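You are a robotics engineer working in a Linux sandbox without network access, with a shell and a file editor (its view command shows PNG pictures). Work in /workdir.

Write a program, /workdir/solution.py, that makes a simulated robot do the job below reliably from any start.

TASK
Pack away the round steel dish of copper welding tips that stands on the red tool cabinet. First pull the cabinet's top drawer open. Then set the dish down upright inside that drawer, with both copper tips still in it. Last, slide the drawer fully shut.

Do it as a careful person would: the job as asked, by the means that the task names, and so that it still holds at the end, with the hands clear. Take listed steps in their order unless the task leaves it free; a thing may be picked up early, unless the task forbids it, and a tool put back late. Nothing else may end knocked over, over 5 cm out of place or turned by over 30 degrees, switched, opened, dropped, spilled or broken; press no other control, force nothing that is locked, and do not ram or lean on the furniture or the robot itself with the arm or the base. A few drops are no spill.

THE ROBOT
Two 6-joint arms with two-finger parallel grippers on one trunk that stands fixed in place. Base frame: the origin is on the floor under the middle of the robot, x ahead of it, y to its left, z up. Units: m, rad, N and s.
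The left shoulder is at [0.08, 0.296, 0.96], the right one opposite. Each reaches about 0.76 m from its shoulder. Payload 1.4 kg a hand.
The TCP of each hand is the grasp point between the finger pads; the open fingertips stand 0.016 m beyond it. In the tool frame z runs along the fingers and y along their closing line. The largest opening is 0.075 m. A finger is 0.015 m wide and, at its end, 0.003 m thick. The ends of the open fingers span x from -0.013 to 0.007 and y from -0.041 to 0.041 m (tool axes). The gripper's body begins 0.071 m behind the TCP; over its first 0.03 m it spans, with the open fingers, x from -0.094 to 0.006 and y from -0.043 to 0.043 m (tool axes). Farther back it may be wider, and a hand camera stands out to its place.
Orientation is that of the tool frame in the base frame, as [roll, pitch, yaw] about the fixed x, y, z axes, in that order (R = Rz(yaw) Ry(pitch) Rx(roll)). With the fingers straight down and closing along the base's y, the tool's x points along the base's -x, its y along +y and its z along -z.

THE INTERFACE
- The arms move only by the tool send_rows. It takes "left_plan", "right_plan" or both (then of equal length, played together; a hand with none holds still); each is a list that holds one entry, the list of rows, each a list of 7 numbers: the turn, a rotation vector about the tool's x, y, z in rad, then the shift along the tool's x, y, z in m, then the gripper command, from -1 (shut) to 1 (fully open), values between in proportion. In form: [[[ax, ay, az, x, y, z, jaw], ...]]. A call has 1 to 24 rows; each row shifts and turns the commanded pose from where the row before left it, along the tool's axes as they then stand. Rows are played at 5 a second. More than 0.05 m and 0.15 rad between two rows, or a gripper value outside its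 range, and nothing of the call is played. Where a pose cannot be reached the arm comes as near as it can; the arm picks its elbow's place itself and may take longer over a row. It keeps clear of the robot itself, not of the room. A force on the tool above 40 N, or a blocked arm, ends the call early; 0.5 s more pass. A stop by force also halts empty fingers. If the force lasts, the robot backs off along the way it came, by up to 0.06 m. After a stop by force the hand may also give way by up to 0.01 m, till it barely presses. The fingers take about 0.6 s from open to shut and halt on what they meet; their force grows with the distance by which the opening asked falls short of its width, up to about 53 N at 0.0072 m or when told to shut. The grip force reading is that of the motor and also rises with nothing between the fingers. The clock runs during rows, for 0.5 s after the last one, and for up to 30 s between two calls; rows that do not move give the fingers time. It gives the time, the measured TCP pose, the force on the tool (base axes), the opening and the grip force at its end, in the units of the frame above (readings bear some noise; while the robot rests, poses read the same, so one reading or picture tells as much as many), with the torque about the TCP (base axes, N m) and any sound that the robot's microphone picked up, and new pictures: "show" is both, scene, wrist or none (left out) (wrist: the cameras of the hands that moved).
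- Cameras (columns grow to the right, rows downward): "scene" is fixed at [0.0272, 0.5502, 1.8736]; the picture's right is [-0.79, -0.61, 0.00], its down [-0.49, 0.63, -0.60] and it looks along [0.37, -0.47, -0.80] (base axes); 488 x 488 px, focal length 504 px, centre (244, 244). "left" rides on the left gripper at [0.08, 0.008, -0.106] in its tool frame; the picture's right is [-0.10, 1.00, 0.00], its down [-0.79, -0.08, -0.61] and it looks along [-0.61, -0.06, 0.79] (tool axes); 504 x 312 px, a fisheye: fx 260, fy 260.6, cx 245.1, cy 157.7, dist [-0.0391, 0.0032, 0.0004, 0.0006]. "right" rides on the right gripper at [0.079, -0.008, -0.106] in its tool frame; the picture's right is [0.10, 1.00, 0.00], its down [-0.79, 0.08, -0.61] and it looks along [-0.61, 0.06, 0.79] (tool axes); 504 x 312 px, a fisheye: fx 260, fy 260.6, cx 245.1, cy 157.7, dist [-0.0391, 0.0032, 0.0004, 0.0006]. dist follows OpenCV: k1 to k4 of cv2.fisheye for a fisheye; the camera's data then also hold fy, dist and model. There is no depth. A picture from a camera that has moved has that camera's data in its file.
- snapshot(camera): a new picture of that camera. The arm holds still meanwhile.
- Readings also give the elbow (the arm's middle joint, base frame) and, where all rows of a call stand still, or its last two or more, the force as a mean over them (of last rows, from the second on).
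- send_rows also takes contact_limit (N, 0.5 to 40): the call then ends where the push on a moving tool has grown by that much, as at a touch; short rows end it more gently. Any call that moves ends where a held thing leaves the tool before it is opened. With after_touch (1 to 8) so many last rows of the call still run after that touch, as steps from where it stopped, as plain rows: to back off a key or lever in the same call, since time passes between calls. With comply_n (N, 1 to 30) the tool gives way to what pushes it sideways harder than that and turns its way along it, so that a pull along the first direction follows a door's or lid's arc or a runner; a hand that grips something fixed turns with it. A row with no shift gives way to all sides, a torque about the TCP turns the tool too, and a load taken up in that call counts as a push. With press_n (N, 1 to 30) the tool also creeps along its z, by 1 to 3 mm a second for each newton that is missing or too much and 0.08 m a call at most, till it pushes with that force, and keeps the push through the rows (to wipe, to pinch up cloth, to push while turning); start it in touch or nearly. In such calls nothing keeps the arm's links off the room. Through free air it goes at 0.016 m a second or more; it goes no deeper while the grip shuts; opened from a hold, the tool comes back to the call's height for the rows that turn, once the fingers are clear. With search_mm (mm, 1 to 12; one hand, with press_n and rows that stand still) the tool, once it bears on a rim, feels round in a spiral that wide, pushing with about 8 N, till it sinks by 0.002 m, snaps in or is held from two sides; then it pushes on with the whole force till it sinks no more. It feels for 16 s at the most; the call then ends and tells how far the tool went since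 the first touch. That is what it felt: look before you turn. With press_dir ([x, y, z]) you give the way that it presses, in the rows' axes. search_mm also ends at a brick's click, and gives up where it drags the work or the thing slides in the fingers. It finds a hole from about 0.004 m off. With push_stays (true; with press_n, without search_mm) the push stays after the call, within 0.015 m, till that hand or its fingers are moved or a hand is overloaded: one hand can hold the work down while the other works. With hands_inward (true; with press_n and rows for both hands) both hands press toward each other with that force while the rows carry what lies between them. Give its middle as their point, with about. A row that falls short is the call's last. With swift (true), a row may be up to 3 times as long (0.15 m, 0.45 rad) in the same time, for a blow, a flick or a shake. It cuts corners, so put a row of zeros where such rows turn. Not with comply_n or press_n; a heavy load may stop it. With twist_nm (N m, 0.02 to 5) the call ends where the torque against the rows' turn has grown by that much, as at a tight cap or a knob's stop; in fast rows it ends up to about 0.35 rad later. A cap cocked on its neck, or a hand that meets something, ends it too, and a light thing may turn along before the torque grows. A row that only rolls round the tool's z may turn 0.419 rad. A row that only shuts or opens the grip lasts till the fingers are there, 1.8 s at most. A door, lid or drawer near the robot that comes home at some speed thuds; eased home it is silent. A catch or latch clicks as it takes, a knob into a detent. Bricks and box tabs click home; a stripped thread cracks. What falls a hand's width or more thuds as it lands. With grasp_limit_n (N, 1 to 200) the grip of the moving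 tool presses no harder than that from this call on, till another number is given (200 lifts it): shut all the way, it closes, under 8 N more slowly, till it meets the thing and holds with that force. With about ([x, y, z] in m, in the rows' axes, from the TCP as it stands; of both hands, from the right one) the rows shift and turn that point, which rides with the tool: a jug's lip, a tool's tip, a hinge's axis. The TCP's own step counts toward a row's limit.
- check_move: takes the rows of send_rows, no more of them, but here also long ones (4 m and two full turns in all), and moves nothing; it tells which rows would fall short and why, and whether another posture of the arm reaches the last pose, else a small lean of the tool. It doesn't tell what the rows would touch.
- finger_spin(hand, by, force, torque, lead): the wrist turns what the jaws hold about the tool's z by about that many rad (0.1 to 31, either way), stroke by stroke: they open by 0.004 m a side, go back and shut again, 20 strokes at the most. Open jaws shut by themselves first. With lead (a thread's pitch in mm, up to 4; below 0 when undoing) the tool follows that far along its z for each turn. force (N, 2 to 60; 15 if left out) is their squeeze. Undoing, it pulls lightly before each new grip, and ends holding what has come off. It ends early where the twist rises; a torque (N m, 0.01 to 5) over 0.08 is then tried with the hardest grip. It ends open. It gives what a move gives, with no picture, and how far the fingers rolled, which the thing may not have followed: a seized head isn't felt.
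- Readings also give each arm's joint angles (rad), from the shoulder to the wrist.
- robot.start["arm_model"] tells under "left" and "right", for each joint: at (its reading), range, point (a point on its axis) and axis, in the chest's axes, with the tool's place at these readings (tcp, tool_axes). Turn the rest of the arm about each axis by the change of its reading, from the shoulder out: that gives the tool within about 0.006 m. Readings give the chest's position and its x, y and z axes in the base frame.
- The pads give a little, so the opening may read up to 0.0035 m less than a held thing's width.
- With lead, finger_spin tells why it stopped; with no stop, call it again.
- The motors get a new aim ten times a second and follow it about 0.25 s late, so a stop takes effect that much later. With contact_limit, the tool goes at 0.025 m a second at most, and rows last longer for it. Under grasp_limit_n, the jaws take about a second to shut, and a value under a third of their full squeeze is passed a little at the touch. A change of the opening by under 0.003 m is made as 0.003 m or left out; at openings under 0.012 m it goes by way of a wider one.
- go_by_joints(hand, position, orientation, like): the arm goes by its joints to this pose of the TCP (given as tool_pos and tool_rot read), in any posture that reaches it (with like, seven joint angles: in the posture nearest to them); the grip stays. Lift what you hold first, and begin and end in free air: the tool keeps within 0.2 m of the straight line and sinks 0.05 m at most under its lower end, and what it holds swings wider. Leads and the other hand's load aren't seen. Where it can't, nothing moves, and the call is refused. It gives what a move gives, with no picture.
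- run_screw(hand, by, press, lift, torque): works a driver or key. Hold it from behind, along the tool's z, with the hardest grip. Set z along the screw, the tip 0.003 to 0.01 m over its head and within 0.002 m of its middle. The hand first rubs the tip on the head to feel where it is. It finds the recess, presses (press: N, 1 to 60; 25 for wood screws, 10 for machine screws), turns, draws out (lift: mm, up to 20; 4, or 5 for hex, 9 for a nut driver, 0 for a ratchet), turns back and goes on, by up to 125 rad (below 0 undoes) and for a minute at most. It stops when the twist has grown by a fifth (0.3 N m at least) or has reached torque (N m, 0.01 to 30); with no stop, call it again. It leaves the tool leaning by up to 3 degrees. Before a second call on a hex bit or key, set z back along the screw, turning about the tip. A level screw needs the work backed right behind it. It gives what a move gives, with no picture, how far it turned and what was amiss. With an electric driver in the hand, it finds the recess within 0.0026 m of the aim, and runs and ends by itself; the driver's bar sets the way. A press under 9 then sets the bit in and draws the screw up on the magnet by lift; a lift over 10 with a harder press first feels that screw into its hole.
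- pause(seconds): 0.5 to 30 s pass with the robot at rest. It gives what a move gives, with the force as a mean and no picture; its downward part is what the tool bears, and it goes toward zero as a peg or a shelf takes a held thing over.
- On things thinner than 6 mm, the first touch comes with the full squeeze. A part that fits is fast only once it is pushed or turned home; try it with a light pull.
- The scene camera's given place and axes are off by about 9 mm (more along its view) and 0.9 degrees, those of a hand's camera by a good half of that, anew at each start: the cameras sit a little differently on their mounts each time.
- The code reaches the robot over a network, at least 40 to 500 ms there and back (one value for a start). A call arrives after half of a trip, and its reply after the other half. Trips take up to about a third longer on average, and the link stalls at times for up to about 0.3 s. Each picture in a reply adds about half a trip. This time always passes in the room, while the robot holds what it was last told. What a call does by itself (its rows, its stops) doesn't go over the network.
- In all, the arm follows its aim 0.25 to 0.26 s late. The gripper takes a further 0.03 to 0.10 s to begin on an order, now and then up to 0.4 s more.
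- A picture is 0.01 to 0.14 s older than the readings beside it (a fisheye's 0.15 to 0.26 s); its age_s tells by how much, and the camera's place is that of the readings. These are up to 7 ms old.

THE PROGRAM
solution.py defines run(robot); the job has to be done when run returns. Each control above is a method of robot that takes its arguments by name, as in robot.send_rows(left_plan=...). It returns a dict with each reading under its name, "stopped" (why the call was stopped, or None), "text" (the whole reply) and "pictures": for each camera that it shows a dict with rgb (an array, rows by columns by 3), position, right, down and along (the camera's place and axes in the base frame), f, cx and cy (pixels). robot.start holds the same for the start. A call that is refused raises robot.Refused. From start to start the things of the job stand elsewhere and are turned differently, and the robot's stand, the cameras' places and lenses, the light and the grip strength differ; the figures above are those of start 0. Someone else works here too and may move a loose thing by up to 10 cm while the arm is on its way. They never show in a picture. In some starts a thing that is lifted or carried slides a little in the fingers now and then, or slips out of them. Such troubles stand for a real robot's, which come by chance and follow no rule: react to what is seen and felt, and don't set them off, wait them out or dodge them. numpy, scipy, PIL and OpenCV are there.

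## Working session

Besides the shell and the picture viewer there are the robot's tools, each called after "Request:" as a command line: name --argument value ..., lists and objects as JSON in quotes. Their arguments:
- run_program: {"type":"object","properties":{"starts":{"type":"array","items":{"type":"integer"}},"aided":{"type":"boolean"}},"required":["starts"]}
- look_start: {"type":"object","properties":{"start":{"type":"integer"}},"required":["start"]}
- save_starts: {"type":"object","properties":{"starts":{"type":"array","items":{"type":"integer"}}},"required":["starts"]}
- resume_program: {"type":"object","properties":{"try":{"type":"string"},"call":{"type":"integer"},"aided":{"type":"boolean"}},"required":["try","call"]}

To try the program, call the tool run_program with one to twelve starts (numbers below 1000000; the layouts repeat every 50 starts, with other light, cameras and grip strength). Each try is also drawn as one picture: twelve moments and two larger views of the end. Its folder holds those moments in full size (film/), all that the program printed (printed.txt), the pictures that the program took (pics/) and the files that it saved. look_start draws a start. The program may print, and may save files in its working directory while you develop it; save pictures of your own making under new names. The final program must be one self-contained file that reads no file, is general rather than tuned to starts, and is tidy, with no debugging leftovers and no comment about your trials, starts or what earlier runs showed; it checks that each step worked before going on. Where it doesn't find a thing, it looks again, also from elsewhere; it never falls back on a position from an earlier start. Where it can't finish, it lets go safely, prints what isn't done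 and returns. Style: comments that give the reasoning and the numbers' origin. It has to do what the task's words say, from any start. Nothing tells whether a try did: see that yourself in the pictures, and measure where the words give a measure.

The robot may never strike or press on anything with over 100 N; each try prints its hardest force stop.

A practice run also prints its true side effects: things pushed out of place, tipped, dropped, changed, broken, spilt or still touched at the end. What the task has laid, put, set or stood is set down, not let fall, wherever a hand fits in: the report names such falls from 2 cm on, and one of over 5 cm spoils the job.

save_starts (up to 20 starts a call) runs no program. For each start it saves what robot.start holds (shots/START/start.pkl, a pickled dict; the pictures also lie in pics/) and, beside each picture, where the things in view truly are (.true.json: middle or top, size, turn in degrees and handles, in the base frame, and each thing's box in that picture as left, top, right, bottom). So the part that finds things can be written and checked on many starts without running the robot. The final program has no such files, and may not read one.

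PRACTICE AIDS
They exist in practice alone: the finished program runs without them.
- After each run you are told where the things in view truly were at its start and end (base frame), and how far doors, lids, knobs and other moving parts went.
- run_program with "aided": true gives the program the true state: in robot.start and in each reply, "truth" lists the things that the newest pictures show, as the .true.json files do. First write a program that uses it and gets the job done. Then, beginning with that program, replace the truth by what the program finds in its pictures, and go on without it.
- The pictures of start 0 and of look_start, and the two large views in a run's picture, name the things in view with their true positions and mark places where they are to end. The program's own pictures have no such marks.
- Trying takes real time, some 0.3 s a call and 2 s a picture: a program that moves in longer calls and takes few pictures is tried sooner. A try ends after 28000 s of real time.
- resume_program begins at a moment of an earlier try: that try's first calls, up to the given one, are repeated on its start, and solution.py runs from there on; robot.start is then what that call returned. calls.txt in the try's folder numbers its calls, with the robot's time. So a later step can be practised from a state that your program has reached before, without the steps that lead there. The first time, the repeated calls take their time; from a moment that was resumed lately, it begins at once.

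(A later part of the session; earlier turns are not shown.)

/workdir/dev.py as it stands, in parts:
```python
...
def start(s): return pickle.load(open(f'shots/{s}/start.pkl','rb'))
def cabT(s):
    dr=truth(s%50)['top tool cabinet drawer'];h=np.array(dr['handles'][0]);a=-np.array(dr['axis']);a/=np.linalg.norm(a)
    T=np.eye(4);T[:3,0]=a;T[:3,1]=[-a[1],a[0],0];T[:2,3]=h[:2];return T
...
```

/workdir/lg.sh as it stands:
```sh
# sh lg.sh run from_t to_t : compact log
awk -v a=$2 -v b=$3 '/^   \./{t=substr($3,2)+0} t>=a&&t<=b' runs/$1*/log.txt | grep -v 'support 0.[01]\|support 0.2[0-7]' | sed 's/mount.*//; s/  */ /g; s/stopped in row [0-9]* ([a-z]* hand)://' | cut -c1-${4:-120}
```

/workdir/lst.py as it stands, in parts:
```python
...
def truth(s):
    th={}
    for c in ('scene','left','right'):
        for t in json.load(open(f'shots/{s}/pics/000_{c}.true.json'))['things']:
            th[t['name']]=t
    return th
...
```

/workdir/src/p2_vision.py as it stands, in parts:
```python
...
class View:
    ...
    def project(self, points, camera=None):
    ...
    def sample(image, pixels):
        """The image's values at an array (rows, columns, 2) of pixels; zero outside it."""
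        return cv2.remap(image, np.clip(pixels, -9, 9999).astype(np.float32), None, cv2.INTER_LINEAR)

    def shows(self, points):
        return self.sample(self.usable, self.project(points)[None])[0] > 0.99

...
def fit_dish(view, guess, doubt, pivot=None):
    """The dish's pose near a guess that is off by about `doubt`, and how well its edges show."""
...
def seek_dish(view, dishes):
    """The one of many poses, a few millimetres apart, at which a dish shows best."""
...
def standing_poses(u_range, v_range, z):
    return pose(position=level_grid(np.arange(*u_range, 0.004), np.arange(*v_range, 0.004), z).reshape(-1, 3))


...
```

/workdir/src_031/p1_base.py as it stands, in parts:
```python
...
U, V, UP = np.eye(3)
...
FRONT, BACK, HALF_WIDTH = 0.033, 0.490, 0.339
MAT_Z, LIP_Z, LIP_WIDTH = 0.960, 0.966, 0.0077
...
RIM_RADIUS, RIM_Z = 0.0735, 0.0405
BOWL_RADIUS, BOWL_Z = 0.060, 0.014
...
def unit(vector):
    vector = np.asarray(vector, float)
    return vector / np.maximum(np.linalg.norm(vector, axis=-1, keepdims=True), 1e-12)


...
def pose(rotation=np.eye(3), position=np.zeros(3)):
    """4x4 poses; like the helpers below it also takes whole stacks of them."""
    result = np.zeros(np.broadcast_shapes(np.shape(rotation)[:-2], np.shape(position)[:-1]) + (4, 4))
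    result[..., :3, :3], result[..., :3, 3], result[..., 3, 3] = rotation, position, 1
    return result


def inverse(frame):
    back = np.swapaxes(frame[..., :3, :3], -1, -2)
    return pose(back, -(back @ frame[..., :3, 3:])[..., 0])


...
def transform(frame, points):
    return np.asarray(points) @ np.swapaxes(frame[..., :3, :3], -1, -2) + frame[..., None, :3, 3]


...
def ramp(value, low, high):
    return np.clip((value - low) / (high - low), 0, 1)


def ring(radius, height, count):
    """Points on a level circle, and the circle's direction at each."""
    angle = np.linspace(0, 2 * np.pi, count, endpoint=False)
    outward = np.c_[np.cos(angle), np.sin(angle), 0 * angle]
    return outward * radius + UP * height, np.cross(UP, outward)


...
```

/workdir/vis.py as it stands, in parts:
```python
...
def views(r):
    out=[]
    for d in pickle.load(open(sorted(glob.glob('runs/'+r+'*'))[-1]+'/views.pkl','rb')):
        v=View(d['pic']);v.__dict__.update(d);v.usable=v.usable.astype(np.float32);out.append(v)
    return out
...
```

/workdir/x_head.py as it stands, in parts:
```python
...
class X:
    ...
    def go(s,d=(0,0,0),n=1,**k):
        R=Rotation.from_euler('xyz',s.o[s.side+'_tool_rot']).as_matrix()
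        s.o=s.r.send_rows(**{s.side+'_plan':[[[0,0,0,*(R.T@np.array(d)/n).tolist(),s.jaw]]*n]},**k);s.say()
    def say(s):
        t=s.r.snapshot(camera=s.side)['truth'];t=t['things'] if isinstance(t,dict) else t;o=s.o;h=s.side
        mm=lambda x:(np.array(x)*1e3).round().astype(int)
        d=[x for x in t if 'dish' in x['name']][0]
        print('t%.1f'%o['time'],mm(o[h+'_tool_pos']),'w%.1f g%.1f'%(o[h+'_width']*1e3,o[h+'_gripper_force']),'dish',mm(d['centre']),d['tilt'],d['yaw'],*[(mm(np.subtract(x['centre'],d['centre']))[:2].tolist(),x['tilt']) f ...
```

```bash
cd /workdir && cat t7.py x_head.py; sh lg.sh 034_start151 25 142 150
```

```text
# offline planning check on saved starts
import sys,time
from dev import *
src=open('solution.py').read();exec(src)
import builtins
print=lambda *a:None
class R: pass
for s in map(int,sys.argv[1:]):
    r=R();r.start=start(s);j=Job(r);t=time.time();j.survey()
    def mv(arm,target): arm.read=target
    j.room.travel=mv
    goal=min(WANTED_TRAVEL,j.room.free_travel()-BEAM_MARGIN)
    try:
        j.park();a,g=j.plan_pull(goal);a.read=shifted(g,-goal*U);j.puller=a;j.room.opened=goal
        if j.dish is None: builtins.print(s,'no dish');continue
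        b,ap_,gr=j.plan_pick(j.arms,.012);c,pl=j.plan_set_down(b,gr,shifted(j.dish@ap_,.033*UP))
        builtins.print(s,'goal %d (free %d)'%(goal*1e3,Room(cabT(s),[]).free_travel()*1e3),a.side[0],b.side[0],_gs(ap_)[12:].replace('twist0.0 ','').replace('twist-0.0 ',''),'sl',_mm(slack(b.joints(j.dish@ap_))),'place v',_mm(pl[1,3]),'yaw %d'%np.degrees(turn_of(pl[:3,:3])[2]),'c%.1f'%c)
    except Trouble as e: builtins.print(s,e)
import numpy as np
from scipy.spatial.transform import Rotation
class X:
    def __init__(s,robot,side='left'): s.r=robot;s.o=robot.start;s.side=side;s.jaw=-1
    def go(s,d=(0,0,0),n=1,**k):
        R=Rotation.from_euler('xyz',s.o[s.side+'_tool_rot']).as_matrix()
        s.o=s.r.send_rows(**{s.side+'_plan':[[[0,0,0,*(R.T@np.array(d)/n).tolist(),s.jaw]]*n]},**k);s.say()
    def say(s):
        t=s.r.snapshot(camera=s.side)['truth'];t=t['things'] if isinstance(t,dict) else t;o=s.o;h=s.side
        mm=lambda x:(np.array(x)*1e3).round().astype(int)
        d=[x for x in t if 'dish' in x['name']][0]
        print('t%.1f'%o['time'],mm(o[h+'_tool_pos']),'w%.1f g%.1f'%(o[h+'_width']*1e3,o[h+'_gripper_force']),'dish',mm(d['centre']),d['tilt'],d['yaw'],*[(mm(np.subtract(x['centre'],d['centre']))[:2].tolist(),x['tilt']) for x in t if 'tip' in x['name']],(o['stopped'] or '')[28:60])
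 . r t26 d [-24 0 0] at [-265 36 912] F [ 5 3 -1] w26.4 g55 sl 34 
slid (np.float64(0.27), 0.003) None 0.2696
plan_pick ('right', 'r68.5 z31.9 az172 flare54.0 twist-3.9 slant-30.5 roll1')
 . r t28 d [0 0 0] at [-269 30 908] F [ 2 0 -2] w74.9 g0 sl 38 
 . r t29 d [-49 0 8] at [-318 32 919] F [ 3 3 -4] w74.9 g0 sl 43 
 . r t35 d [359 -94 150] at [ 34 -65 1077] F [-15 -3 -5] w74.9 g0 sl 26 
 . r t36 d [0 0 0] at [ 35 -66 1077] F [-8 -1 -3] w74.9 g0 sl 26 
locate #6 right True 159 rot [ 1.7 1.1 -1.4] pos [ 1 5 -6] 
fit_dish #6 [143 148 960] tilt [0.6 0.4] support 0.39
fit_dish #6 [144 149 960] tilt [0.5 0.5] support 0.39
tips#6:2
plan_pick None
 . l t38 d [0 1 1] at [-277 422 1060] F [ 0 -1 -2] w74.9 g0 sl 73 
 . r t41 d [-291 -89 0] at [-245 -143 1076] F [4 0 3] w74.9 g0 sl 72 
fit_dish #7 [156 -48 960] tilt [-0.2 0.1] support 0.46
plan_pick ('right', 'r68.5 z32.1 az172 flare51.0 twist-4.2 slant-30.7 roll1')
 . r t45 d [288 81 -6] at [ 31 -67 1065] F [-14 -1 -5] w74.9 g0 sl 28 
 . r t46 d [0 0 0] at [ 31 -67 1065] F [-8 0 -2] w74.9 g0 sl 29 
locate #8 right True 186 rot [ 1.3 1. -1.4] pos [ 0 10 -6] 
fit_dish #8 [156 -48 959] tilt [-0.8 -0.2] support 0.34
fit_dish #8 [156 -47 959] tilt [-0.9 -0.3] support 0.34
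tips#8:1
plan_pick ('right', 'r68.5 z32.1 az172 flare51.0 twist-4.2 slant-30.7 roll1')
 . r t49 d [12 0 4] at [ 45 -61 1071] F [-13 -1 -5] w74.9 g0 sl 15 
 . r t50 d [0 0 0] at [ 45 -61 1071] F [-9 -1 -4] w74.9 g0 sl 15 
locate #9 right True 179 rot [ 1.4 1.1 -1.5] pos [ 0 12 -6] 
fit_dish #9 [156 -46 959] tilt [-0.4 -0.6] support 0.36
fit_dish #9 [156 -46 959] tilt [-0.5 -0.5] support 0.36
tips#9:1
 . r t52 d [0 0 0] at [ 46 -59 1071] F [ 0 -1 0] w28.3 g0 sl 15 
 . r t54 d [ 15 8 -62] at [ 62 -53 1019] F [ 0 -1 3] w28.3 g0 sl 26 
 . r t55 d [-1 2 -9] at [ 63 -50 1005] F [8 0 3] w28.3 g0 sl 27 
 . r t56 d [0 0 0] at [ 62 -50 1005] F [ 2 -1 2] w28.3 g0 sl 27 
locate #10 right True 119 rot [ 1.9 1.6 -1.6] pos [ 2 6 -8] 
 . r t58 d [0 0 0] at [ 64 -56 1003] F [ 1 -1 2] w28.3 g0 sl 27 
 . r t60 d [-45 -25 77] at [ 23 -79 1065] F [-1 1 -1] w28.3 g0 sl 33 
 . r t61 d [-4 -2 15] at [ 18 -81 1076] F [3 2 0] w28.3 g0 sl 34 
 . r t62 d [0 0 0] at [ 17 -81 1078] F [2 0 0] w74.9 g0 sl 34 
 . r t63 d [0 0 0] at [ 17 -81 1078] F [2 1 0] w74.9 g0 sl 34 
locate #11 right True 186 rot [ 1.3 1.2 -1.5] pos [ 0 8 -6] 
fit_dish #11 [155 -50 960] tilt [-0.5 -0.6] support 0.35
fit_dish #11 [153 -53 962] tilt [-0.3 -0.5] support 0.35
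tips#11:2
plan_pick ('right', 'r68.5 z32.1 az172 flare51.0 twist-4.2 slant-30.7 roll1')
 . r t66 d [ 27 14 -10] at [ 43 -69 1087] F [8 0 4] w74.9 g0 sl 17 
 . r t66 d [0 0 0] at [ 43 -69 1085] F [2 0 2] w74.9 g0 sl 17 
locate #12 right True 171 rot [ 1.5 1.6 -1.6] pos [ 2 6 -4] 
fit_dish #12 [156 -50 961] tilt [-0.1 -0.8] support 0.36
fit_dish #12 [152 -55 964] tilt [ 0.5 -0.6] support 0.36
tips#12:2
plan_pick ('right', 'r68.5 z32.1 az172 flare51.0 twist-4.2 slant-30.7 roll1')
 . r t69 d [ -2 7 -18] at [ 42 -64 1051] F [10 1 3] w74.9 g0 sl 24 
 . r t70 d [0 0 0] at [ 42 -64 1051] F [7 1 2] w74.9 g0 sl 24 
locate #13 right True 174 rot [ 1.4 0.9 -1.7] pos [ 1 7 -10] 
fit_dish #13 [155 -52 959] tilt [-0.4 -0.5] support 0.36
fit_dish #13 [151 -57 961] tilt [ 0.3 -0.5] support 0.35
tips#13:2
 . r t72 d [0 0 0] at [ 41 -63 1045] F [ 1 0 -1] w27.8 g0 sl 24 
 . r t74 d [ 19 7 -36] at [ 58 -57 1031] F [-1 -2 1] w27.8 g0 sl 26 
 . r t75 d [ 3 1 -22] at [ 61 -55 1010] F [-9 -1 -2] w27.8 g0 sl 28 
 . r t76 d [0 0 0] at [ 61 -55 1009] F [-5 -2 0] w27.8 g0 sl 28 
locate #14 right True 109 rot [ 1.5 1.1 -1.7] pos [ 1 5 -7] 
fit_dish #14 [155 -53 959] tilt [-0.9 -0.4] support 0.28
fit_dish #14 [156 -52 959] tilt [-1. -0.4] support 0.28
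 . r t78 d [0 0 0] at [ 61 -56 1012] F [-4 -1 -1] w27.8 g0 sl 28 
 . r t80 d [-46 -24 77] at [ 19 -76 1072] F [3 0 0] w27.8 g0 sl 34 
 . r t81 d [-4 -4 16] at [ 15 -81 1085] F [ 1 0 -2] w27.8 g0 sl 32 
 . r t82 d [0 0 0] at [ 15 -81 1090] F [8 1 2] w74.9 g0 sl 32 
 . r t82 d [0 0 0] at [ 15 -81 1090] F [7 1 2] w74.9 g0 sl 32 
locate #15 right True 170 rot [ 1.6 1.5 -1.4] pos [ 0 5 -5] 
fit_dish #15 [ 82 285 958] tilt [-0.3 -2.2] support 0.42
fit_dish #15 [ 87 298 955] tilt [-0.5 -2.2] support 0.44
tips#15:0
plan_pick ('left', 'r68.5 z34.0 az-158 flare30.0 twist-5.8 slant39.1 roll1')
 . l t88 d [ 264 -134 7] at [ -13 294 1076] F [-12 0 -6] w74.9 g0 sl 12 
 . l t89 d [0 0 0] at [ -13 294 1076] F [-7 1 -4] w74.9 g0 sl 12 
locate #16 left True 194 rot [ 0.9 -0.7 -0.2] pos [-5 9 5] 
fit_dish #16 [439 151 961] tilt [ 2.4 -0.7] support 0.45
fit_dish #16 [389 172 987] tilt [ 1.1 -0.3] support 0.45
tips#16:0
plan_pick None
 . r t93 d [ 16 119 -64] at [ 28 35 1039] F [-15 -7 -3] w74.9 g0 sl 17 
 . r t94 d [0 0 0] at [ 28 35 1039] F [-7 -4 -2] w74.9 g0 sl 17 
locate #17 right True 126 rot [ 1.4 -1.1 -0.9] pos [-1 5 -6] 
fit_dish #17 [153 -53 960] tilt [-0.7 -0.1] support 0.33
fit_dish #17 [154 -53 959] tilt [-0.8 -0.2] support 0.33
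 . r t98 d [ 3 78 -10] at [ 30 113 1026] F [-14 -9 -4] w74.9 g0 sl 12 
 . r t98 d [0 0 0] at [ 30 114 1026] F [-3 -2 -1] w74.9 g0 sl 12 
locate #18 right True 153 rot [ 1.4 0.7 -1. ] pos [-2 8 -5] 
fit_dish #18 [240 175 960] tilt [-1.3 -0.3] support 0.32
fit_dish #18 [248 180 957] tilt [-1.8 -0.4] support 0.35
 . r t104 d [ 2 -229 0] at [ 32 -111 1033] F [ 1 -1 2] w74.9 g0 sl 18 
 . r t105 d [0 0 0] at [ 32 -111 1033] F [1 1 1] w74.9 g0 sl 18 
locate #19 right True 123 rot [ 2. -0.8 -0.6] pos [ 0 8 -6] 
fit_dish #19 [158 -54 957] tilt [-1.3 0.1] support 0.38
fit_dish #19 [158 -54 958] tilt [-1.2 0.2] support 0.37
tips#19:2
plan_pick ('right', 'r68.5 z31.6 az-172 flare57.0 twist3.6 slant12.3 roll-1')
 . r t114 d [ 5 53 34] at [ 38 -55 1067] F [2 1 2] w74.9 g0 sl 25 
 . r t114 d [0 0 0] at [ 38 -55 1067] F [1 1 2] w74.9 g0 sl 25 
locate #20 right True 149 rot [ 1.8 -0. -1.3] pos [ 2 0 -4] 
fit_dish #20 [155 -62 959] tilt [-0.6 0.1] support 0.45
fit_dish #20 [155 -62 959] tilt [-0.7 0.1] support 0.45
tips#20:2
plan_pick ('right', 'r68.5 z31.9 az-172 flare54.0 twist3.9 slant12.5 roll-1')
 . r t117 d [-2 -2 -1] at [ 38 -66 1061] F [-14 -2 -5] w74.9 g0 sl 17 
 . r t118 d [0 0 0] at [ 38 -67 1062] F [-7 -1 -3] w74.9 g0 sl 18 
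locate #21 right True 152 rot [ 1.7 -0. -1.3] pos [ 2 -3 -4] 
fit_dish #21 [155 -65 959] tilt [-0.8 -0.2] support 0.48
fit_dish #21 [156 -66 958] tilt [-0.9 -0.2] support 0.48
tips#21:2
 . r t120 d [0 0 0] at [ 38 -70 1063] F [-8 -2 -3] w28.3 g0 sl 18 
 . r t122 d [ 21 -1 -52] at [ 57 -72 1014] F [3 3 3] w28.3 g0 sl 25 
 . r t123 d [0 0 0] at [ 57 -72 1014] F [-1 1 0] w28.3 g0 sl 25 
locate #22 right True 119 rot [ 2.2 0.3 -1.3] pos [ 2 -15 -4] 
fit_dish #22 [157 -79 958] tilt [-0.8 -0.2] support 0.44
fit_dish #22 [158 -80 958] tilt [-0.9 -0. ] support 0.45
tips#22:2
 . r t125 d [0 0 0] at [ 58 -84 1014] F [-2 1 1] w28.3 g0 sl 25 
 . r t127 d [ 31 -5 -24] at [ 91 -88 986] F [-13 -2 -2] w28.3 g0 sl 9 
 . r t127 d [-2 -1 4] at [ 90 -89 983] F [6 1 0] w28.3 g0 sl 10 
 . r t128 d [-1 0 7] at [ 88 -89 986] F [-7 -1 -3] w28.3 g0 sl 9 
 . r t129 d [1 0 4] at [ 88 -90 992] F [8 2 0] w28.3 g0 sl 8 
 . r t130 d [0 0 0] at [ 87 -90 989] F [1 0 0] w22.1 g0 sl 8 
 . r t131 d [0 0 0] at [ 88 -90 988] F [6 1 2] w19.7 g3 sl 9 
 . r t132 d [0 0 0] at [ 86 -90 986] F [3 1 1] w16.8 g6 sl 8 
 . r t133 d [0 0 0] at [ 84 -91 984] F [-1 0 1] w13.7 g4 sl 9 
 . r t134 d [0 0 0] at [ 83 -90 978] F [0 0 0] w9.6 g2 sl 9 [' the held thing left the tool; the commanded pose is now the measured one']
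 . r t136 d [0 0 0] at [ 83 -90 976] F [-1 0 0] w7.2 g4 sl 10 [' the held thing left the tool; the commanded pose is now the measured one']
 . r t137 d [0 0 0] at [ 81 -90 973] F [-3 1 0] w4.3 g33 sl 10 
 . r t138 d [0 0 0] at [ 81 -90 973] F [-3 1 1] w4.3 g33 sl 10 
 . r t139 d [0 0 0] at [ 81 -90 973] F [-9 -2 -1] w4.3 g55 sl 10 
 . r t141 d [-6 -1 72] at [ 65 -92 986] F [ 9 1 -4] w4.3 g54 sl 13 
```

```bash
cd /workdir && python3 vis.py 034_start151 3 1 6 8 14 15 16 18
```

```text
(no output)
```

View /workdir/pics/z.png

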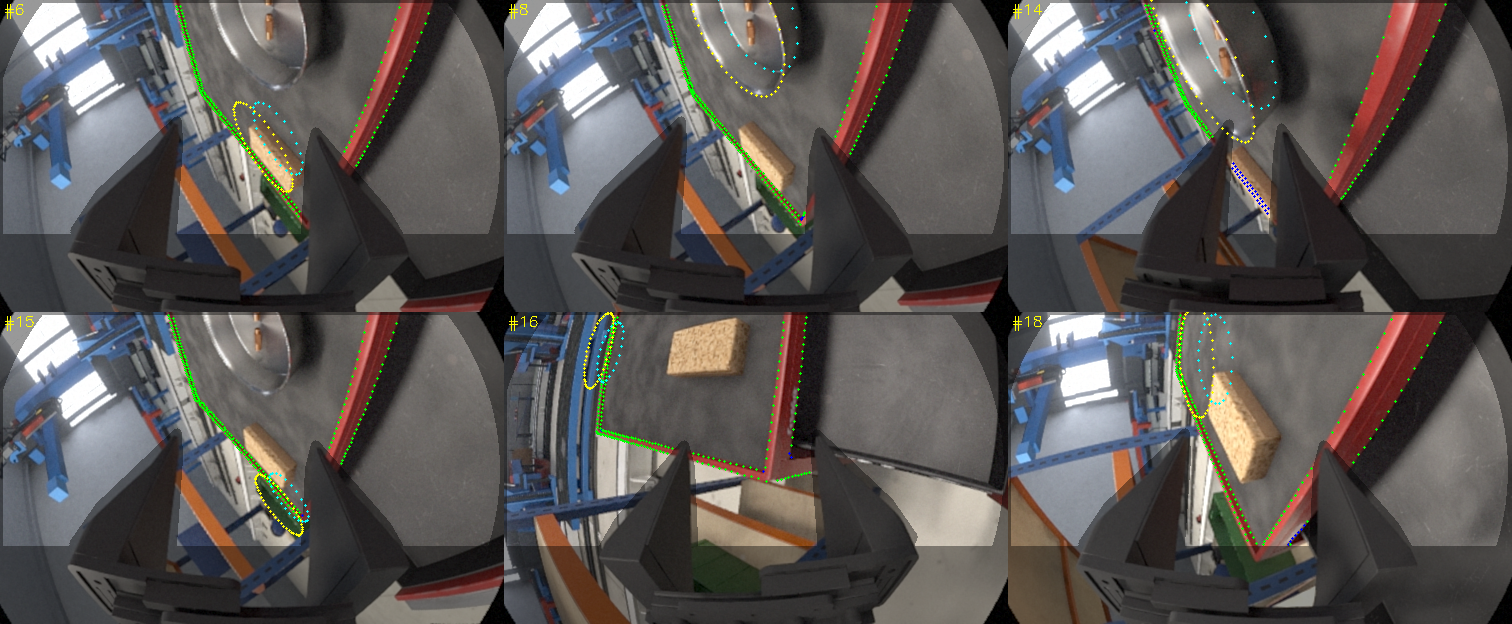

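```bash
cd /workdir && nproc && cat dev.py | head -40 && cat > t17.py <<'E'
# true vs false support on logged views, for variants of dish_support
from vis import *
import vis,multiprocessing as mp
def mk(mode):
  def dish_support(view, directions, dishes):
    cameras = inverse(dishes) @ view.pose
    rim, rt = ring(RIM_RADIUS, RIM_Z, 48);floor, ft = ring(BOWL_RADIUS, BOWL_Z, 24)
    sight = cameras[:, None, :3, 3] - floor
    over_rim = floor + sight * (RIM_Z - BOWL_Z) / np.maximum(sight[..., 2:], 1e-3)
    ins = np.linalg.norm(over_rim[..., :2], axis=-1) < RIM_RADIUS - 0.003
    P=np.r_[rim,floor];T=np.r_[rt,ft]
    pixels=view.project(P,cameras);x,y=np.moveaxis(unit(view.project(P+.001*T,cameras)-pixels),-1,0)
    w=np.c_[np.ones((len(ins),48)),ins]*view.sample(view.usable,pixels)
    e=np.dstack([y*y-x*x,-2*x*y]);seen=view.sample(directions,pixels);el=unit(cameras[:, :3, 3] - RIM_Z * UP)[:, 2]
    n=w.sum(1)+1e-6
    if mode==0: return ((seen*e).sum(2)*w).sum(1)/60*ramp(el,.1,.28)
    e=(e-(e*w[...,None]).sum(1,keepdims=True)/n[:,None,None])*w[...,None]
    s=(seen*e).sum((1,2));m=(e**2).sum((1,2))
    if mode==1: return s/60
    if mode==2: return s/np.sqrt(60*np.maximum(m,15))
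    if mode==3: return s/np.sqrt(60*np.maximum(m,15))*ramp(el,.1,.28)
  return dish_support
def job(d):
    out=[];s=int(d.split('start')[1]);C=cabT(s)
    p=[x for x in truth(s%50) if 'dish' in x['name']][0]['centre'] if not isinstance(truth(s%50),dict) else truth(s%50)['steel parts dish']['centre']
    p=transform(inverse(C),[p])[0];held=False
    for v in views(d[5:]):
        if not v.fits: continue
        if v.fisheye is not None and v.opening<.02: held=True;continue
        b=max(v.fits,key=lambda f:f[1])
        if held and b[0][2,3]>.92: continue
        q=b[0][:3,3] if held or np.linalg.norm((b[0][:3,3]-p)[:2])<.035 else np.r_[p[:2],MAT_Z]
        l=.2 if v.fisheye is None else 1;doubt=[.02*l,.02*l,.001,.004,.004,.003*l]
        P=standing_poses((FRONT + 0.01, BACK - 0.05), (-0.29, 0.29), MAT_Z);P=P[np.linalg.norm(P[:,:3,3]-q,axis=1)>.06]
        r=[]
        for m in range(4):
            vis.dish_support=mk(m)
            r+=[fit_dish(v,pose(position=q),doubt)[1],fit_dish(v,seek_dish(v,P),doubt)[1]]
        out.append([s,v.n,v.fisheye is None,held,v.shows(q+ring(RIM_RADIUS,RIM_Z,48)[0]).mean()]+r)
    return out
if __name__=='__main__':
    cv2.setNumThreads(1)
    R=np.array(sum(mp.Pool(4).map(job,sorted(sum((glob.glob('runs/%s*'%r) for r in sys.argv[1:]),[]))),[]),float);np.save('t17.npy',R)
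    np.set_printoptions(precision=2)
    for sc in (0,1):
        A=R[R[:,2]==sc];B=A[A[:,4]>.4]
        for m in range(4): print(sc,m,len(B),'true',np.percentile(B[:,5+2*m],[0,1,3,10,50]),'false',np.percentile(A[:,6+2*m],[50,90,97,99,100]),'lost',(B[:,5+2*m]<B[:,6+2*m]).sum())
E
time OMP_NUM_THREADS=1 python3 t17.py 024 031 034
```

```text
2
import pickle,json,glob,numpy as np,cv2
from lst import truth
def start(s): return pickle.load(open(f'shots/{s}/start.pkl','rb'))
def cabT(s):
    dr=truth(s%50)['top tool cabinet drawer'];h=np.array(dr['handles'][0]);a=-np.array(dr['axis']);a/=np.linalg.norm(a)
    T=np.eye(4);T[:3,0]=a;T[:3,1]=[-a[1],a[0],0];T[:2,3]=h[:2];return T
def camT(p):
    T=np.eye(4);R=np.c_[p['right'],p['down'],p['along']];u,_,v=np.linalg.svd(R);T[:3,:3]=u@v;T[:3,3]=p['position'];return T
def ap(T,P): return np.asarray(P)@T[:3,:3].T+T[:3,3]
def proj(p,P,T=None):
    Q=ap(np.linalg.inv(camT(p) if T is None else T),P)
    if p.get('model')=='fisheye':
        r=np.hypot(Q[...,0],Q[...,1])+1e-12;t=np.arctan2(r,Q[...,2]);k=p['dist'];t2=t*t
        s=t*(1+t2*(k[0]+t2*(k[1]+t2*(k[2]+t2*k[3]))))/r
    else: s=1/np.maximum(Q[...,2],1e-6)
    return np.stack([p['cx']+p['f']*s*Q[...,0],p['cy']+p.get('fy',p['f'])*s*Q[...,1]],-1)
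def rect(p,T,z,u=(-.1,.6),v=(-.45,.45),res=.002,C=None):
    U,V=np.meshgrid(np.arange(u[1],u[0],-res),np.arange(v[1],v[0],-res),indexing='ij')
    px=proj(p,ap(T,np.stack([U,V,U*0+z],-1)),C).astype(np.float32)
    return cv2.remap(p['rgb'][:,:,::-1].copy(),px[...,0],px[...,1],cv2.INTER_CUBIC)
def loadpic(f):
    p=json.load(open(f[:-4]+'.json'));p['rgb']=cv2.imread(f)[:,:,::-1].copy();return p
def mont(ims,n,f):
    ims=list(ims)
    while len(ims)%n: ims.append(ims[0]*0)
    cv2.imwrite(f,np.vstack([np.hstack(ims[i:i+n]) for i in range(0,len(ims),n)]))
0 0 152 true [0.22 0.3  0.34 0.45 0.6 ] false [0.31 0.43 0.48 0.51 0.53] lost 7
0 1 152 true [0.14 0.17 0.22 0.33 0.58] false [0.15 0.21 0.23 0.26 0.27] lost 2
0 2 152 true [0.27 0.28 0.33 0.43 0.58] false [0.2  0.25 0.31 0.33 0.37] lost 2
0 3 152 true [0.14 0.24 0.33 0.43 0.58] false [0.18 0.24 0.27 0.3  0.31] lost 0
1 0 33 true [0.4  0.41 0.42 0.45 0.61] false [0.24 0.3  0.32 0.32 0.32] lost 0
1 1 33 true [0.35 0.36 0.36 0.39 0.6 ] false [0.21 0.25 0.27 0.27 0.28] lost 0
1 2 33 true [0.37 0.37 0.38 0.4  0.58] false [0.22 0.26 0.28 0.29 0.29] lost 0
1 3 33 true [0.37 0.37 0.38 0.4  0.58] false [0.22 0.26 0.28 0.29 0.29] lost 0
real	3m8.458s
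user	5m45.435s
sys	0m26.147s
```

```bash
cd /workdir && python3 - <<'E'
import numpy as np
np.set_printoptions(precision=2,suppress=True,linewidth=200)
R=np.load('t17.npy');print(R[(R[:,11]<.42)|(R[:,12]>.28)])
E
```

```text
[[102.     3.     1.     0.     1.     0.55   0.32   0.49   0.27   0.5    0.29   0.5    0.29]
 [107.    15.     0.     1.     0.98   0.34   0.21   0.32   0.09   0.32   0.11   0.32   0.18]
 [122.     3.     1.     0.     1.     0.6    0.32   0.56   0.28   0.56   0.28   0.56   0.28]
 [131.     3.     1.     0.     1.     0.45   0.3    0.39   0.21   0.4    0.23   0.4    0.23]
 [133.     3.     1.     0.     1.     0.42   0.24   0.36   0.19   0.38   0.2    0.38   0.2 ]
 [151.     3.     1.     0.     1.     0.46   0.26   0.38   0.23   0.4    0.24   0.4    0.24]
 [151.     6.     0.     0.     0.58   0.33   0.39   0.23   0.19   0.34   0.26   0.34   0.26]
 [151.     7.     1.     0.     1.     0.46   0.3    0.39   0.25   0.41   0.26   0.41   0.26]
 [151.     8.     0.     0.     0.62   0.34   0.39   0.22   0.16   0.33   0.31   0.33   0.25]
 [151.     9.     0.     0.     0.6    0.36   0.4    0.24   0.18   0.34   0.32   0.34   0.27]
 [151.    10.     0.     0.     0.65   0.22   0.08   0.14   0.12   0.27   0.22   0.14   0.13]
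 [151.    11.     0.     0.     0.62   0.35   0.44   0.22   0.21   0.33   0.3    0.33   0.31]
 [151.    12.     0.     0.     0.6    0.36   0.39   0.25   0.18   0.36   0.33   0.36   0.29]
 [151.    13.     0.     0.     0.65   0.36   0.33   0.19   0.22   0.29   0.34   0.29   0.24]
 [151.    14.     0.     0.     0.65   0.28   0.08   0.14   0.1    0.27   0.19   0.19   0.11]
 [151.    15.     0.     0.     0.6    0.32   0.42   0.22   0.27   0.32   0.37   0.32   0.31]
 [151.    16.     0.     0.     0.    -0.     0.47  -0.     0.2   -0.     0.15  -0.     0.15]
 [151.    17.     0.     0.     0.54   0.33   0.37   0.26   0.13   0.38   0.2    0.38   0.13]
 [151.    18.     0.     0.     0.    -0.     0.32  -0.     0.15  -0.     0.23  -0.     0.16]
 [151.    19.     0.     0.     0.71   0.39   0.39   0.32   0.15   0.37   0.18   0.37   0.18]
 [151.    20.     0.     0.     0.73   0.45   0.43   0.3    0.17   0.4    0.24   0.4    0.18]
 [151.    22.     0.     0.     0.81   0.45   0.18   0.24   0.15   0.36   0.25   0.34   0.11]
 [159.     3.     1.     0.     1.     0.4    0.31   0.35   0.25   0.37   0.27   0.37   0.27]
 [193.     8.     0.     0.     0.77   0.45   0.37   0.34   0.16   0.42   0.24   0.42   0.17]]
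```

```bash
cd /workdir && sed -n 24,36p runs/034_start163/calls.txt | cut -c1-150; sed -n 92,104p runs/034_start151/calls.txt | cut -c1-150; sh lg.sh 034_start163 52 66
```

```text
24 50.1 s snapshot
25 52.4 s send_rows
26 54.2 s send_rows
27 55.5 s send_rows
28 56.6 s send_rows
29 58.2 s send_rows
30 59.3 s send_rows
31 61.6 s send_rows
32 62.8 s send_rows
33 64.4 s send_rows
34 65.5 s send_rows
35 67.5 s send_rows
36 69.2 s send_rows
92 139.3 s send_rows
93 141.4 s send_rows
94 143.0 s send_rows
95 143.7 s send_rows
96 143.8 s snapshot
97 148.4 s send_rows
98 149.1 s send_rows
99 149.2 s snapshot
100 151.2 s send_rows
101 151.9 s send_rows
102 152.7 s send_rows
103 152.7 s snapshot
104 155.1 s send_rows
 . l t52 d [0 0 0] at [ 116 5 1014] F [-3 6 -2] w28.3 g0 sl 16 
 . l t54 d [ 7 -27 -21] at [124 -22 992] F [-7 12 -3] w28.3 g0 sl 10 
 . l t56 d [0 0 0] at [124 -23 994] F [ 2 -4 1] w22.4 g0 sl 10 
 . l t57 d [0 0 0] at [124 -24 995] F [ 2 -2 2] w19.3 g1 sl 10 
 . l t58 d [0 0 0] at [124 -24 996] F [-2 2 1] w16.8 g2 sl 10 
 . l t59 d [0 0 0] at [123 -24 993] F [-7 10 -2] w11.5 g6 sl 10 
 . l t62 d [0 0 0] at [125 -23 992] F [0 0 0] w9.5 g16 sl 10 [' the held thing left the tool; the commanded pose is now 
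 . l t63 d [0 0 0] at [124 -23 991] F [0 0 0] w7.3 g23 sl 10 
 . l t64 d [0 0 0] at [124 -23 990] F [ 2 -3 1] w7.0 g48 sl 10 
 . l t66 d [0 0 0] at [124 -23 990] F [ 3 -2 0] w7.0 g48 sl 10 
```

```bash
cd /workdir && grep -n " 12[5-9]\.\| 13[0-3]\." runs/034_start151/calls.txt; cat x_head.py > solution.py; cat >> solution.py <<'E'
def run(robot):
    left=robot.start['left_width']<.04
    x=X(robot,'left' if left else 'right');x.say()
    for w in (.0225,.0194,.0163):
        x.jaw=2*w/.075-1;x.go()
    for i in range(6 if left else 4): x.go(np.array([-.93,-.37,0] if left else [-1,0,0])*.018,3)
E
```

```text
80:80 126.6 s send_rows
81:81 127.3 s send_rows
82:82 128.1 s send_rows
83:83 128.9 s send_rows
84:84 129.9 s send_rows
85:85 131.2 s send_rows
86:86 132.1 s send_rows
87:87 133.1 s send_rows
```

Request:
resume_program --try "034_start163" --call 26 --aided true

```text
start 163: the program ran to its end; ended at 72 s after 19 calls; force stops 0; side effects: cabinet drawer6 is still touched; picture: runs/035_start163/film.png
truly, at the start (base frame, m): top tool cabinet drawer middle [0.743, 0.135, 0.872], slid to 0.0 (shut 0.0, open 0.375); steel parts dish middle [0.796, 0.117, 0.981], turned -45.0 degrees; sanding block middle [0.587, 0.262, 0.975], turned 45.0 degrees; parts bin middle [0.297, 0.579, 0.86], turned -49.0 degrees
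truly, at the end (base frame, m): top tool cabinet drawer middle [0.553, -0.055, 0.872], slid to 0.2687 (shut 0.0, open 0.375); steel parts dish middle [0.797, 0.116, 0.981], turned -46.0 degrees; top tool cabinet drawer inside top [0.617, 0.009, 0.852], turned -45.0 degrees; new contact tip middle [0.78, 0.129, 0.977], turned -50.0 degrees; new contact tip middle [0.801, 0.099, 0.977], turned -51.0 degrees; sanding block middle [0.587, 0.262, 0.975], turned 45.0 degrees; third tool cabinet drawer middle [0.743, 0.135, 0.685], slid to 0.0 (shut 0.0, open 0.375); fourth tool cabinet drawer middle [0.743, 0.135, 0.592], slid to 0.0 (shut 0.0, open 0.375); ink pad middle [1.03, 0.252, 0.966], turned -45.0 degrees
truly, parts that move: top tool cabinet drawer slides from 0 (shut) to 375 (open) mm: 0 at the start, 0 to 268.7 on the way, 268.7 at the end; second tool cabinet drawer slides from 0 (shut) to 375 (open) mm: 0 at the start, 0 to 0 on the way, 0 at the end; third tool cabinet drawer slides from 0 (shut) to 375 (open) mm: 0 at the start, 0 to 0 on the way, 0 at the end; fourth tool cabinet drawer slides from 0 (shut) to 375 (open) mm: 0 at the start, 0 to 0 on the way, 0 at the end
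t54.2 [ 728   90 1010] w28.3 g0.1 dish [796 117 981] 0 -45.0 ([-14, 15], 0) ([14, -14], 0) 
t56.0 [ 729   90 1012] w22.1 g0.1 dish [796 117 981] 0 -45.0 ([-14, 15], 0) ([14, -14], 0) 
t57.6 [ 730   89 1014] w19.3 g0.0 dish [797 119 981] 0 -43.0 ([-15, 13], 0) ([14, -14], 0) 
t59.2 [ 730   89 1014] w16.5 g1.0 dish [798 120 981] 0 -40.0 ([-15, 13], 0) ([14, -14], 0) 
t61.4 [ 720   87 1018] w16.5 g1.6 dish [797 121 981] 0 -40.0 ([-15, 12], 0) ([14, -14], 0) 
t63.4 [ 705   84 1014] w16.5 g1.3 dish [792 115 990] 13 -46.0 ([-14, 14], 13) ([12, -16], 13) 
t65.5 [ 682   72 1000] w16.2 g0.1 dish [797 116 981] 0 -46.0 ([-17, 13], 0) ([4, -17], 0) 
t67.5 [664  66 999] w16.2 g0.0 dish [797 116 981] 0 -46.0 ([-17, 13], 0) ([4, -17], 0) 
t69.5 [ 649   60 1001] w16.2 g0.0 dish [797 116 981] 0 -46.0 ([-17, 13], 0) ([4, -17], 0) 
t71.6 [ 641   62 1005] w16.2 g0.0 dish [797 116 981] 0 -46.0 ([-17, 13], 0) ([4, -17], 0)
```

```bash
cd /workdir && cat x_head.py > solution.py; cat >> solution.py <<'E'
def run(robot):
    left=robot.start['left_width']<.04
    x=X(robot,'left' if left else 'right')
    for w in (.0225,.0194,.0163,.0132,.0101)[:5 if left else 4]:
        x.jaw=2*w/.075-1;x.go()
    d=np.array([-.93,-.37,0] if left else [-1,0,0])
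    for i in range(4): x.go(d*.002+[0,0,.012],2)
    for i in range(3): x.go(d*.025,3)
E
```

```text
(no output)
```

Request:
resume_program --try "034_start163" --call 26 --aided true

```text
start 163: the program ran to its end; ended at 83 s after 24 calls; force stops 1, the hardest at 40 N; side effects: cabinet drawer6 is still touched; picture: runs/036_start163/film.png
truly, at the start (base frame, m): top tool cabinet drawer middle [0.743, 0.135, 0.872], slid to 0.0 (shut 0.0, open 0.375); steel parts dish middle [0.796, 0.117, 0.981], turned -45.0 degrees; sanding block middle [0.587, 0.262, 0.975], turned 45.0 degrees; parts bin middle [0.297, 0.579, 0.86], turned -49.0 degrees
truly, at the end (base frame, m): top tool cabinet drawer middle [0.553, -0.055, 0.872], slid to 0.2688 (shut 0.0, open 0.375); steel parts dish middle [0.756, 0.116, 0.981], turned -42.0 degrees; top tool cabinet drawer inside top [0.617, 0.009, 0.852], turned -45.0 degrees; new contact tip middle [0.74, 0.129, 0.977], turned -42.0 degrees; new contact tip middle [0.768, 0.1, 0.977], turned -44.0 degrees; sanding block middle [0.587, 0.262, 0.975], turned 45.0 degrees; third tool cabinet drawer middle [0.743, 0.135, 0.685], slid to 0.0 (shut 0.0, open 0.375); ink pad middle [1.03, 0.252, 0.966], turned -45.0 degrees; fourth tool cabinet drawer middle [0.743, 0.135, 0.592], slid to 0.0 (shut 0.0, open 0.375)
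truly, parts that move: top tool cabinet drawer slides from 0 (shut) to 375 (open) mm: 0 at the start, 0 to 268.8 on the way, 268.8 at the end; third tool cabinet drawer slides from 0 (shut) to 375 (open) mm: 0 at the start, 0 to 0 on the way, 0 at the end; fourth tool cabinet drawer slides from 0 (shut) to 375 (open) mm: 0 at the start, 0 to 0 on the way, 0 at the end
t55.5 [ 729   90 1012] w22.4 g0.4 dish [796 117 981] 0 -45.0 ([-14, 15], 0) ([14, -14], 0) 
t57.1 [ 730   90 1013] w19.3 g0.5 dish [797 119 981] 0 -43.0 ([-15, 13], 0) ([14, -14], 0) 
t63.5 [ 730   89 1014] w16.5 g1.5 dish [797 120 981] 0 -41.0 ([-15, 13], 0) ([15, -14], 0) 
t65.3 [ 729   89 1012] w11.5 g5.0 dish [797 124 986] 7 -37.0 ([-15, 12], 7) ([16, -14], 7) 
t67.5 [ 729   90 1012] w10.4 g6.6 dish [797 124 988] 10 -38.0 ([-16, 12], 10) ([15, -14], 10) : the held thing left the tool; 
t69.3 [ 724   91 1015] w11.2 g8.7 dish [792 124 984] 4 -39.0 ([-17, 13], 4) ([13, -14], 4) 
t71.2 [ 719   92 1017] w11.2 g9.5 dish [785 125 982] 2 -39.0 ([-17, 13], 2) ([14, -14], 2) 
t73.1 [ 719   91 1032] w11.2 g8.9 dish [776 127 983] 1 -39.0 ([-17, 12], 1) ([13, -15], 1) 
t75.2 [ 715   92 1022] w10.6 g7.0 dish [773 127 982] 1 -39.0 ([-17, 12], 1) ([13, -15], 1) : the force on the tool passed i
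t77.2 [686  90 978] w10.9 g7.3 dish [767 122 982] 1 -39.0 ([-17, 13], 1) ([13, -14], 1) 
t80.0 [ 672   73 1026] w9.5 g0.0 dish [756 116 981] 0 -42.0 ([-16, 13], 0) ([12, -16], 0) : the held thing left the tool; 
t82.0 [ 651   65 1020] w9.5 g0.0 dish [756 116 981] 0 -42.0 ([-16, 13], 0) ([12, -16], 0)
```

Request:
resume_program --try "034_start151" --call 83 --aided true

```text
start 151: the program ran to its end; ended at 141 s after 22 calls; force stops 0; side effects: tip dish is still touched; picture: runs/037_start151/film.png
truly, at the start (base frame, m): top tool cabinet drawer middle [0.821, -0.13, 0.872], slid to 0.0 (shut 0.0, open 0.375); steel parts dish middle [0.814, -0.18, 0.981], turned -90.0 degrees; vice jaw middle [0.441, -0.72, 0.912], slid to 0.0 (shut 0.0, open 0.096); new contact tip middle [0.814, -0.2, 0.977], turned -90.0 degrees; vice handle middle [0.267, -0.72, 0.928], turned to 0.0 degrees (shut 0.0, open 8640.0); new contact tip middle [0.814, -0.16, 0.977], turned -90.0 degrees
truly, at the end (base frame, m): top tool cabinet drawer middle [0.554, -0.13, 0.872], slid to 0.2672 (shut 0.0, open 0.375); steel parts dish middle [0.746, -0.183, 0.983], turned -89.0 degrees; top tool cabinet drawer inside top [0.644, -0.13, 0.852], turned -90.0 degrees; new contact tip middle [0.743, -0.203, 0.98], turned -91.0 degrees; new contact tip middle [0.743, -0.164, 0.98], turned -88.0 degrees; sanding block middle [0.8, 0.07, 0.975], turned 0.0 degrees; second tool cabinet drawer middle [0.821, -0.13, 0.779], slid to 0.0 (shut 0.0, open 0.375); third tool cabinet drawer middle [0.821, -0.13, 0.685], slid to 0.0 (shut 0.0, open 0.375); ink pad middle [1.074, -0.25, 0.966], turned -90.0 degrees; fourth tool cabinet drawer middle [0.821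, -0.13, 0.592], slid to 0.0 (shut 0.0, open 0.375); parts bin middle [0.82, 0.499, 0.86], turned -94.0 degrees
truly, parts that move: top tool cabinet drawer slides from 0 (shut) to 375 (open) mm: 0 at the start, 0 to 267.2 on the way, 267.2 at the end; vice jaw slides from 0 (shut) to 96 (open) mm: 0 at the start, 0 to 0 on the way, 0 at the end; vice handle turns from 0 (shut) to 8640 (open) degrees: 0 at the start, 0 to 0 on the way, 0 at the end; second tool cabinet drawer slides from 0 (shut) to 375 (open) mm: 0 at the start, 0 to 0 on the way, 0 at the end; third tool cabinet drawer slides from 0 (shut) to 375 (open) mm: 0 at the start, 0 to 0 on the way, 0 at the end; fourth tool cabinet drawer slides from 0 (shut) to 375 (open) mm: 0 at the start, 0 to 0 on the way, 0 at the end
t129.9 [ 746 -194  992] w22.1 g0.0 dish [ 815 -180  981] 0 -90.0 ([0, -20], 0) ([0, 20], 0) 
t131.2 [ 746 -194  992] w19.7 g2.4 dish [ 815 -180  981] 0 -90.0 ([0, -20], 0) ([0, 20], 0) 
t132.1 [ 744 -194  989] w17.0 g7.1 dish [ 814 -180  985] 6 -90.0 ([0, -20], 6) ([0, 20], 6) 
t133.4 [ 741 -194  985] w12.5 g2.2 dish [ 811 -180  991] 15 -90.0 ([-3, -21], 15) ([-2, 19], 15) ): the held thing left the tool;
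t134.5 [ 735 -195  987] w13.0 g5.7 dish [ 805 -181  989] 12 -90.0 ([-3, -21], 12) ([-2, 19], 12) 
t135.5 [ 729 -196  989] w13.2 g6.9 dish [ 799 -182  987] 9 -90.0 ([-2, -21], 9) ([-1, 19], 9) 
t136.5 [ 724 -196  991] w13.4 g7.8 dish [ 794 -183  986] 7 -90.0 ([-3, -21], 7) ([-2, 20], 7) 
t137.6 [ 720 -197  997] w13.4 g7.0 dish [ 791 -182  983] 3 -89.0 ([-3, -21], 3) ([-3, 19], 3) 
t138.6 [ 715 -196  996] w13.2 g6.5 dish [ 787 -182  982] 2 -88.0 ([-3, -21], 2) ([-4, 19], 2) ): the held thing left the tool;
t139.8 [ 698 -197  995] w12.5 g3.5 dish [ 771 -184  984] 4 -88.0 ([-3, -21], 4) ([-3, 19], 4) 
t141.1 [ 673 -195  996] w13.2 g6.6 dish [ 746 -183  983] 2 -89.0 ([-3, -20], 2) ([-3, 19], 2)
```

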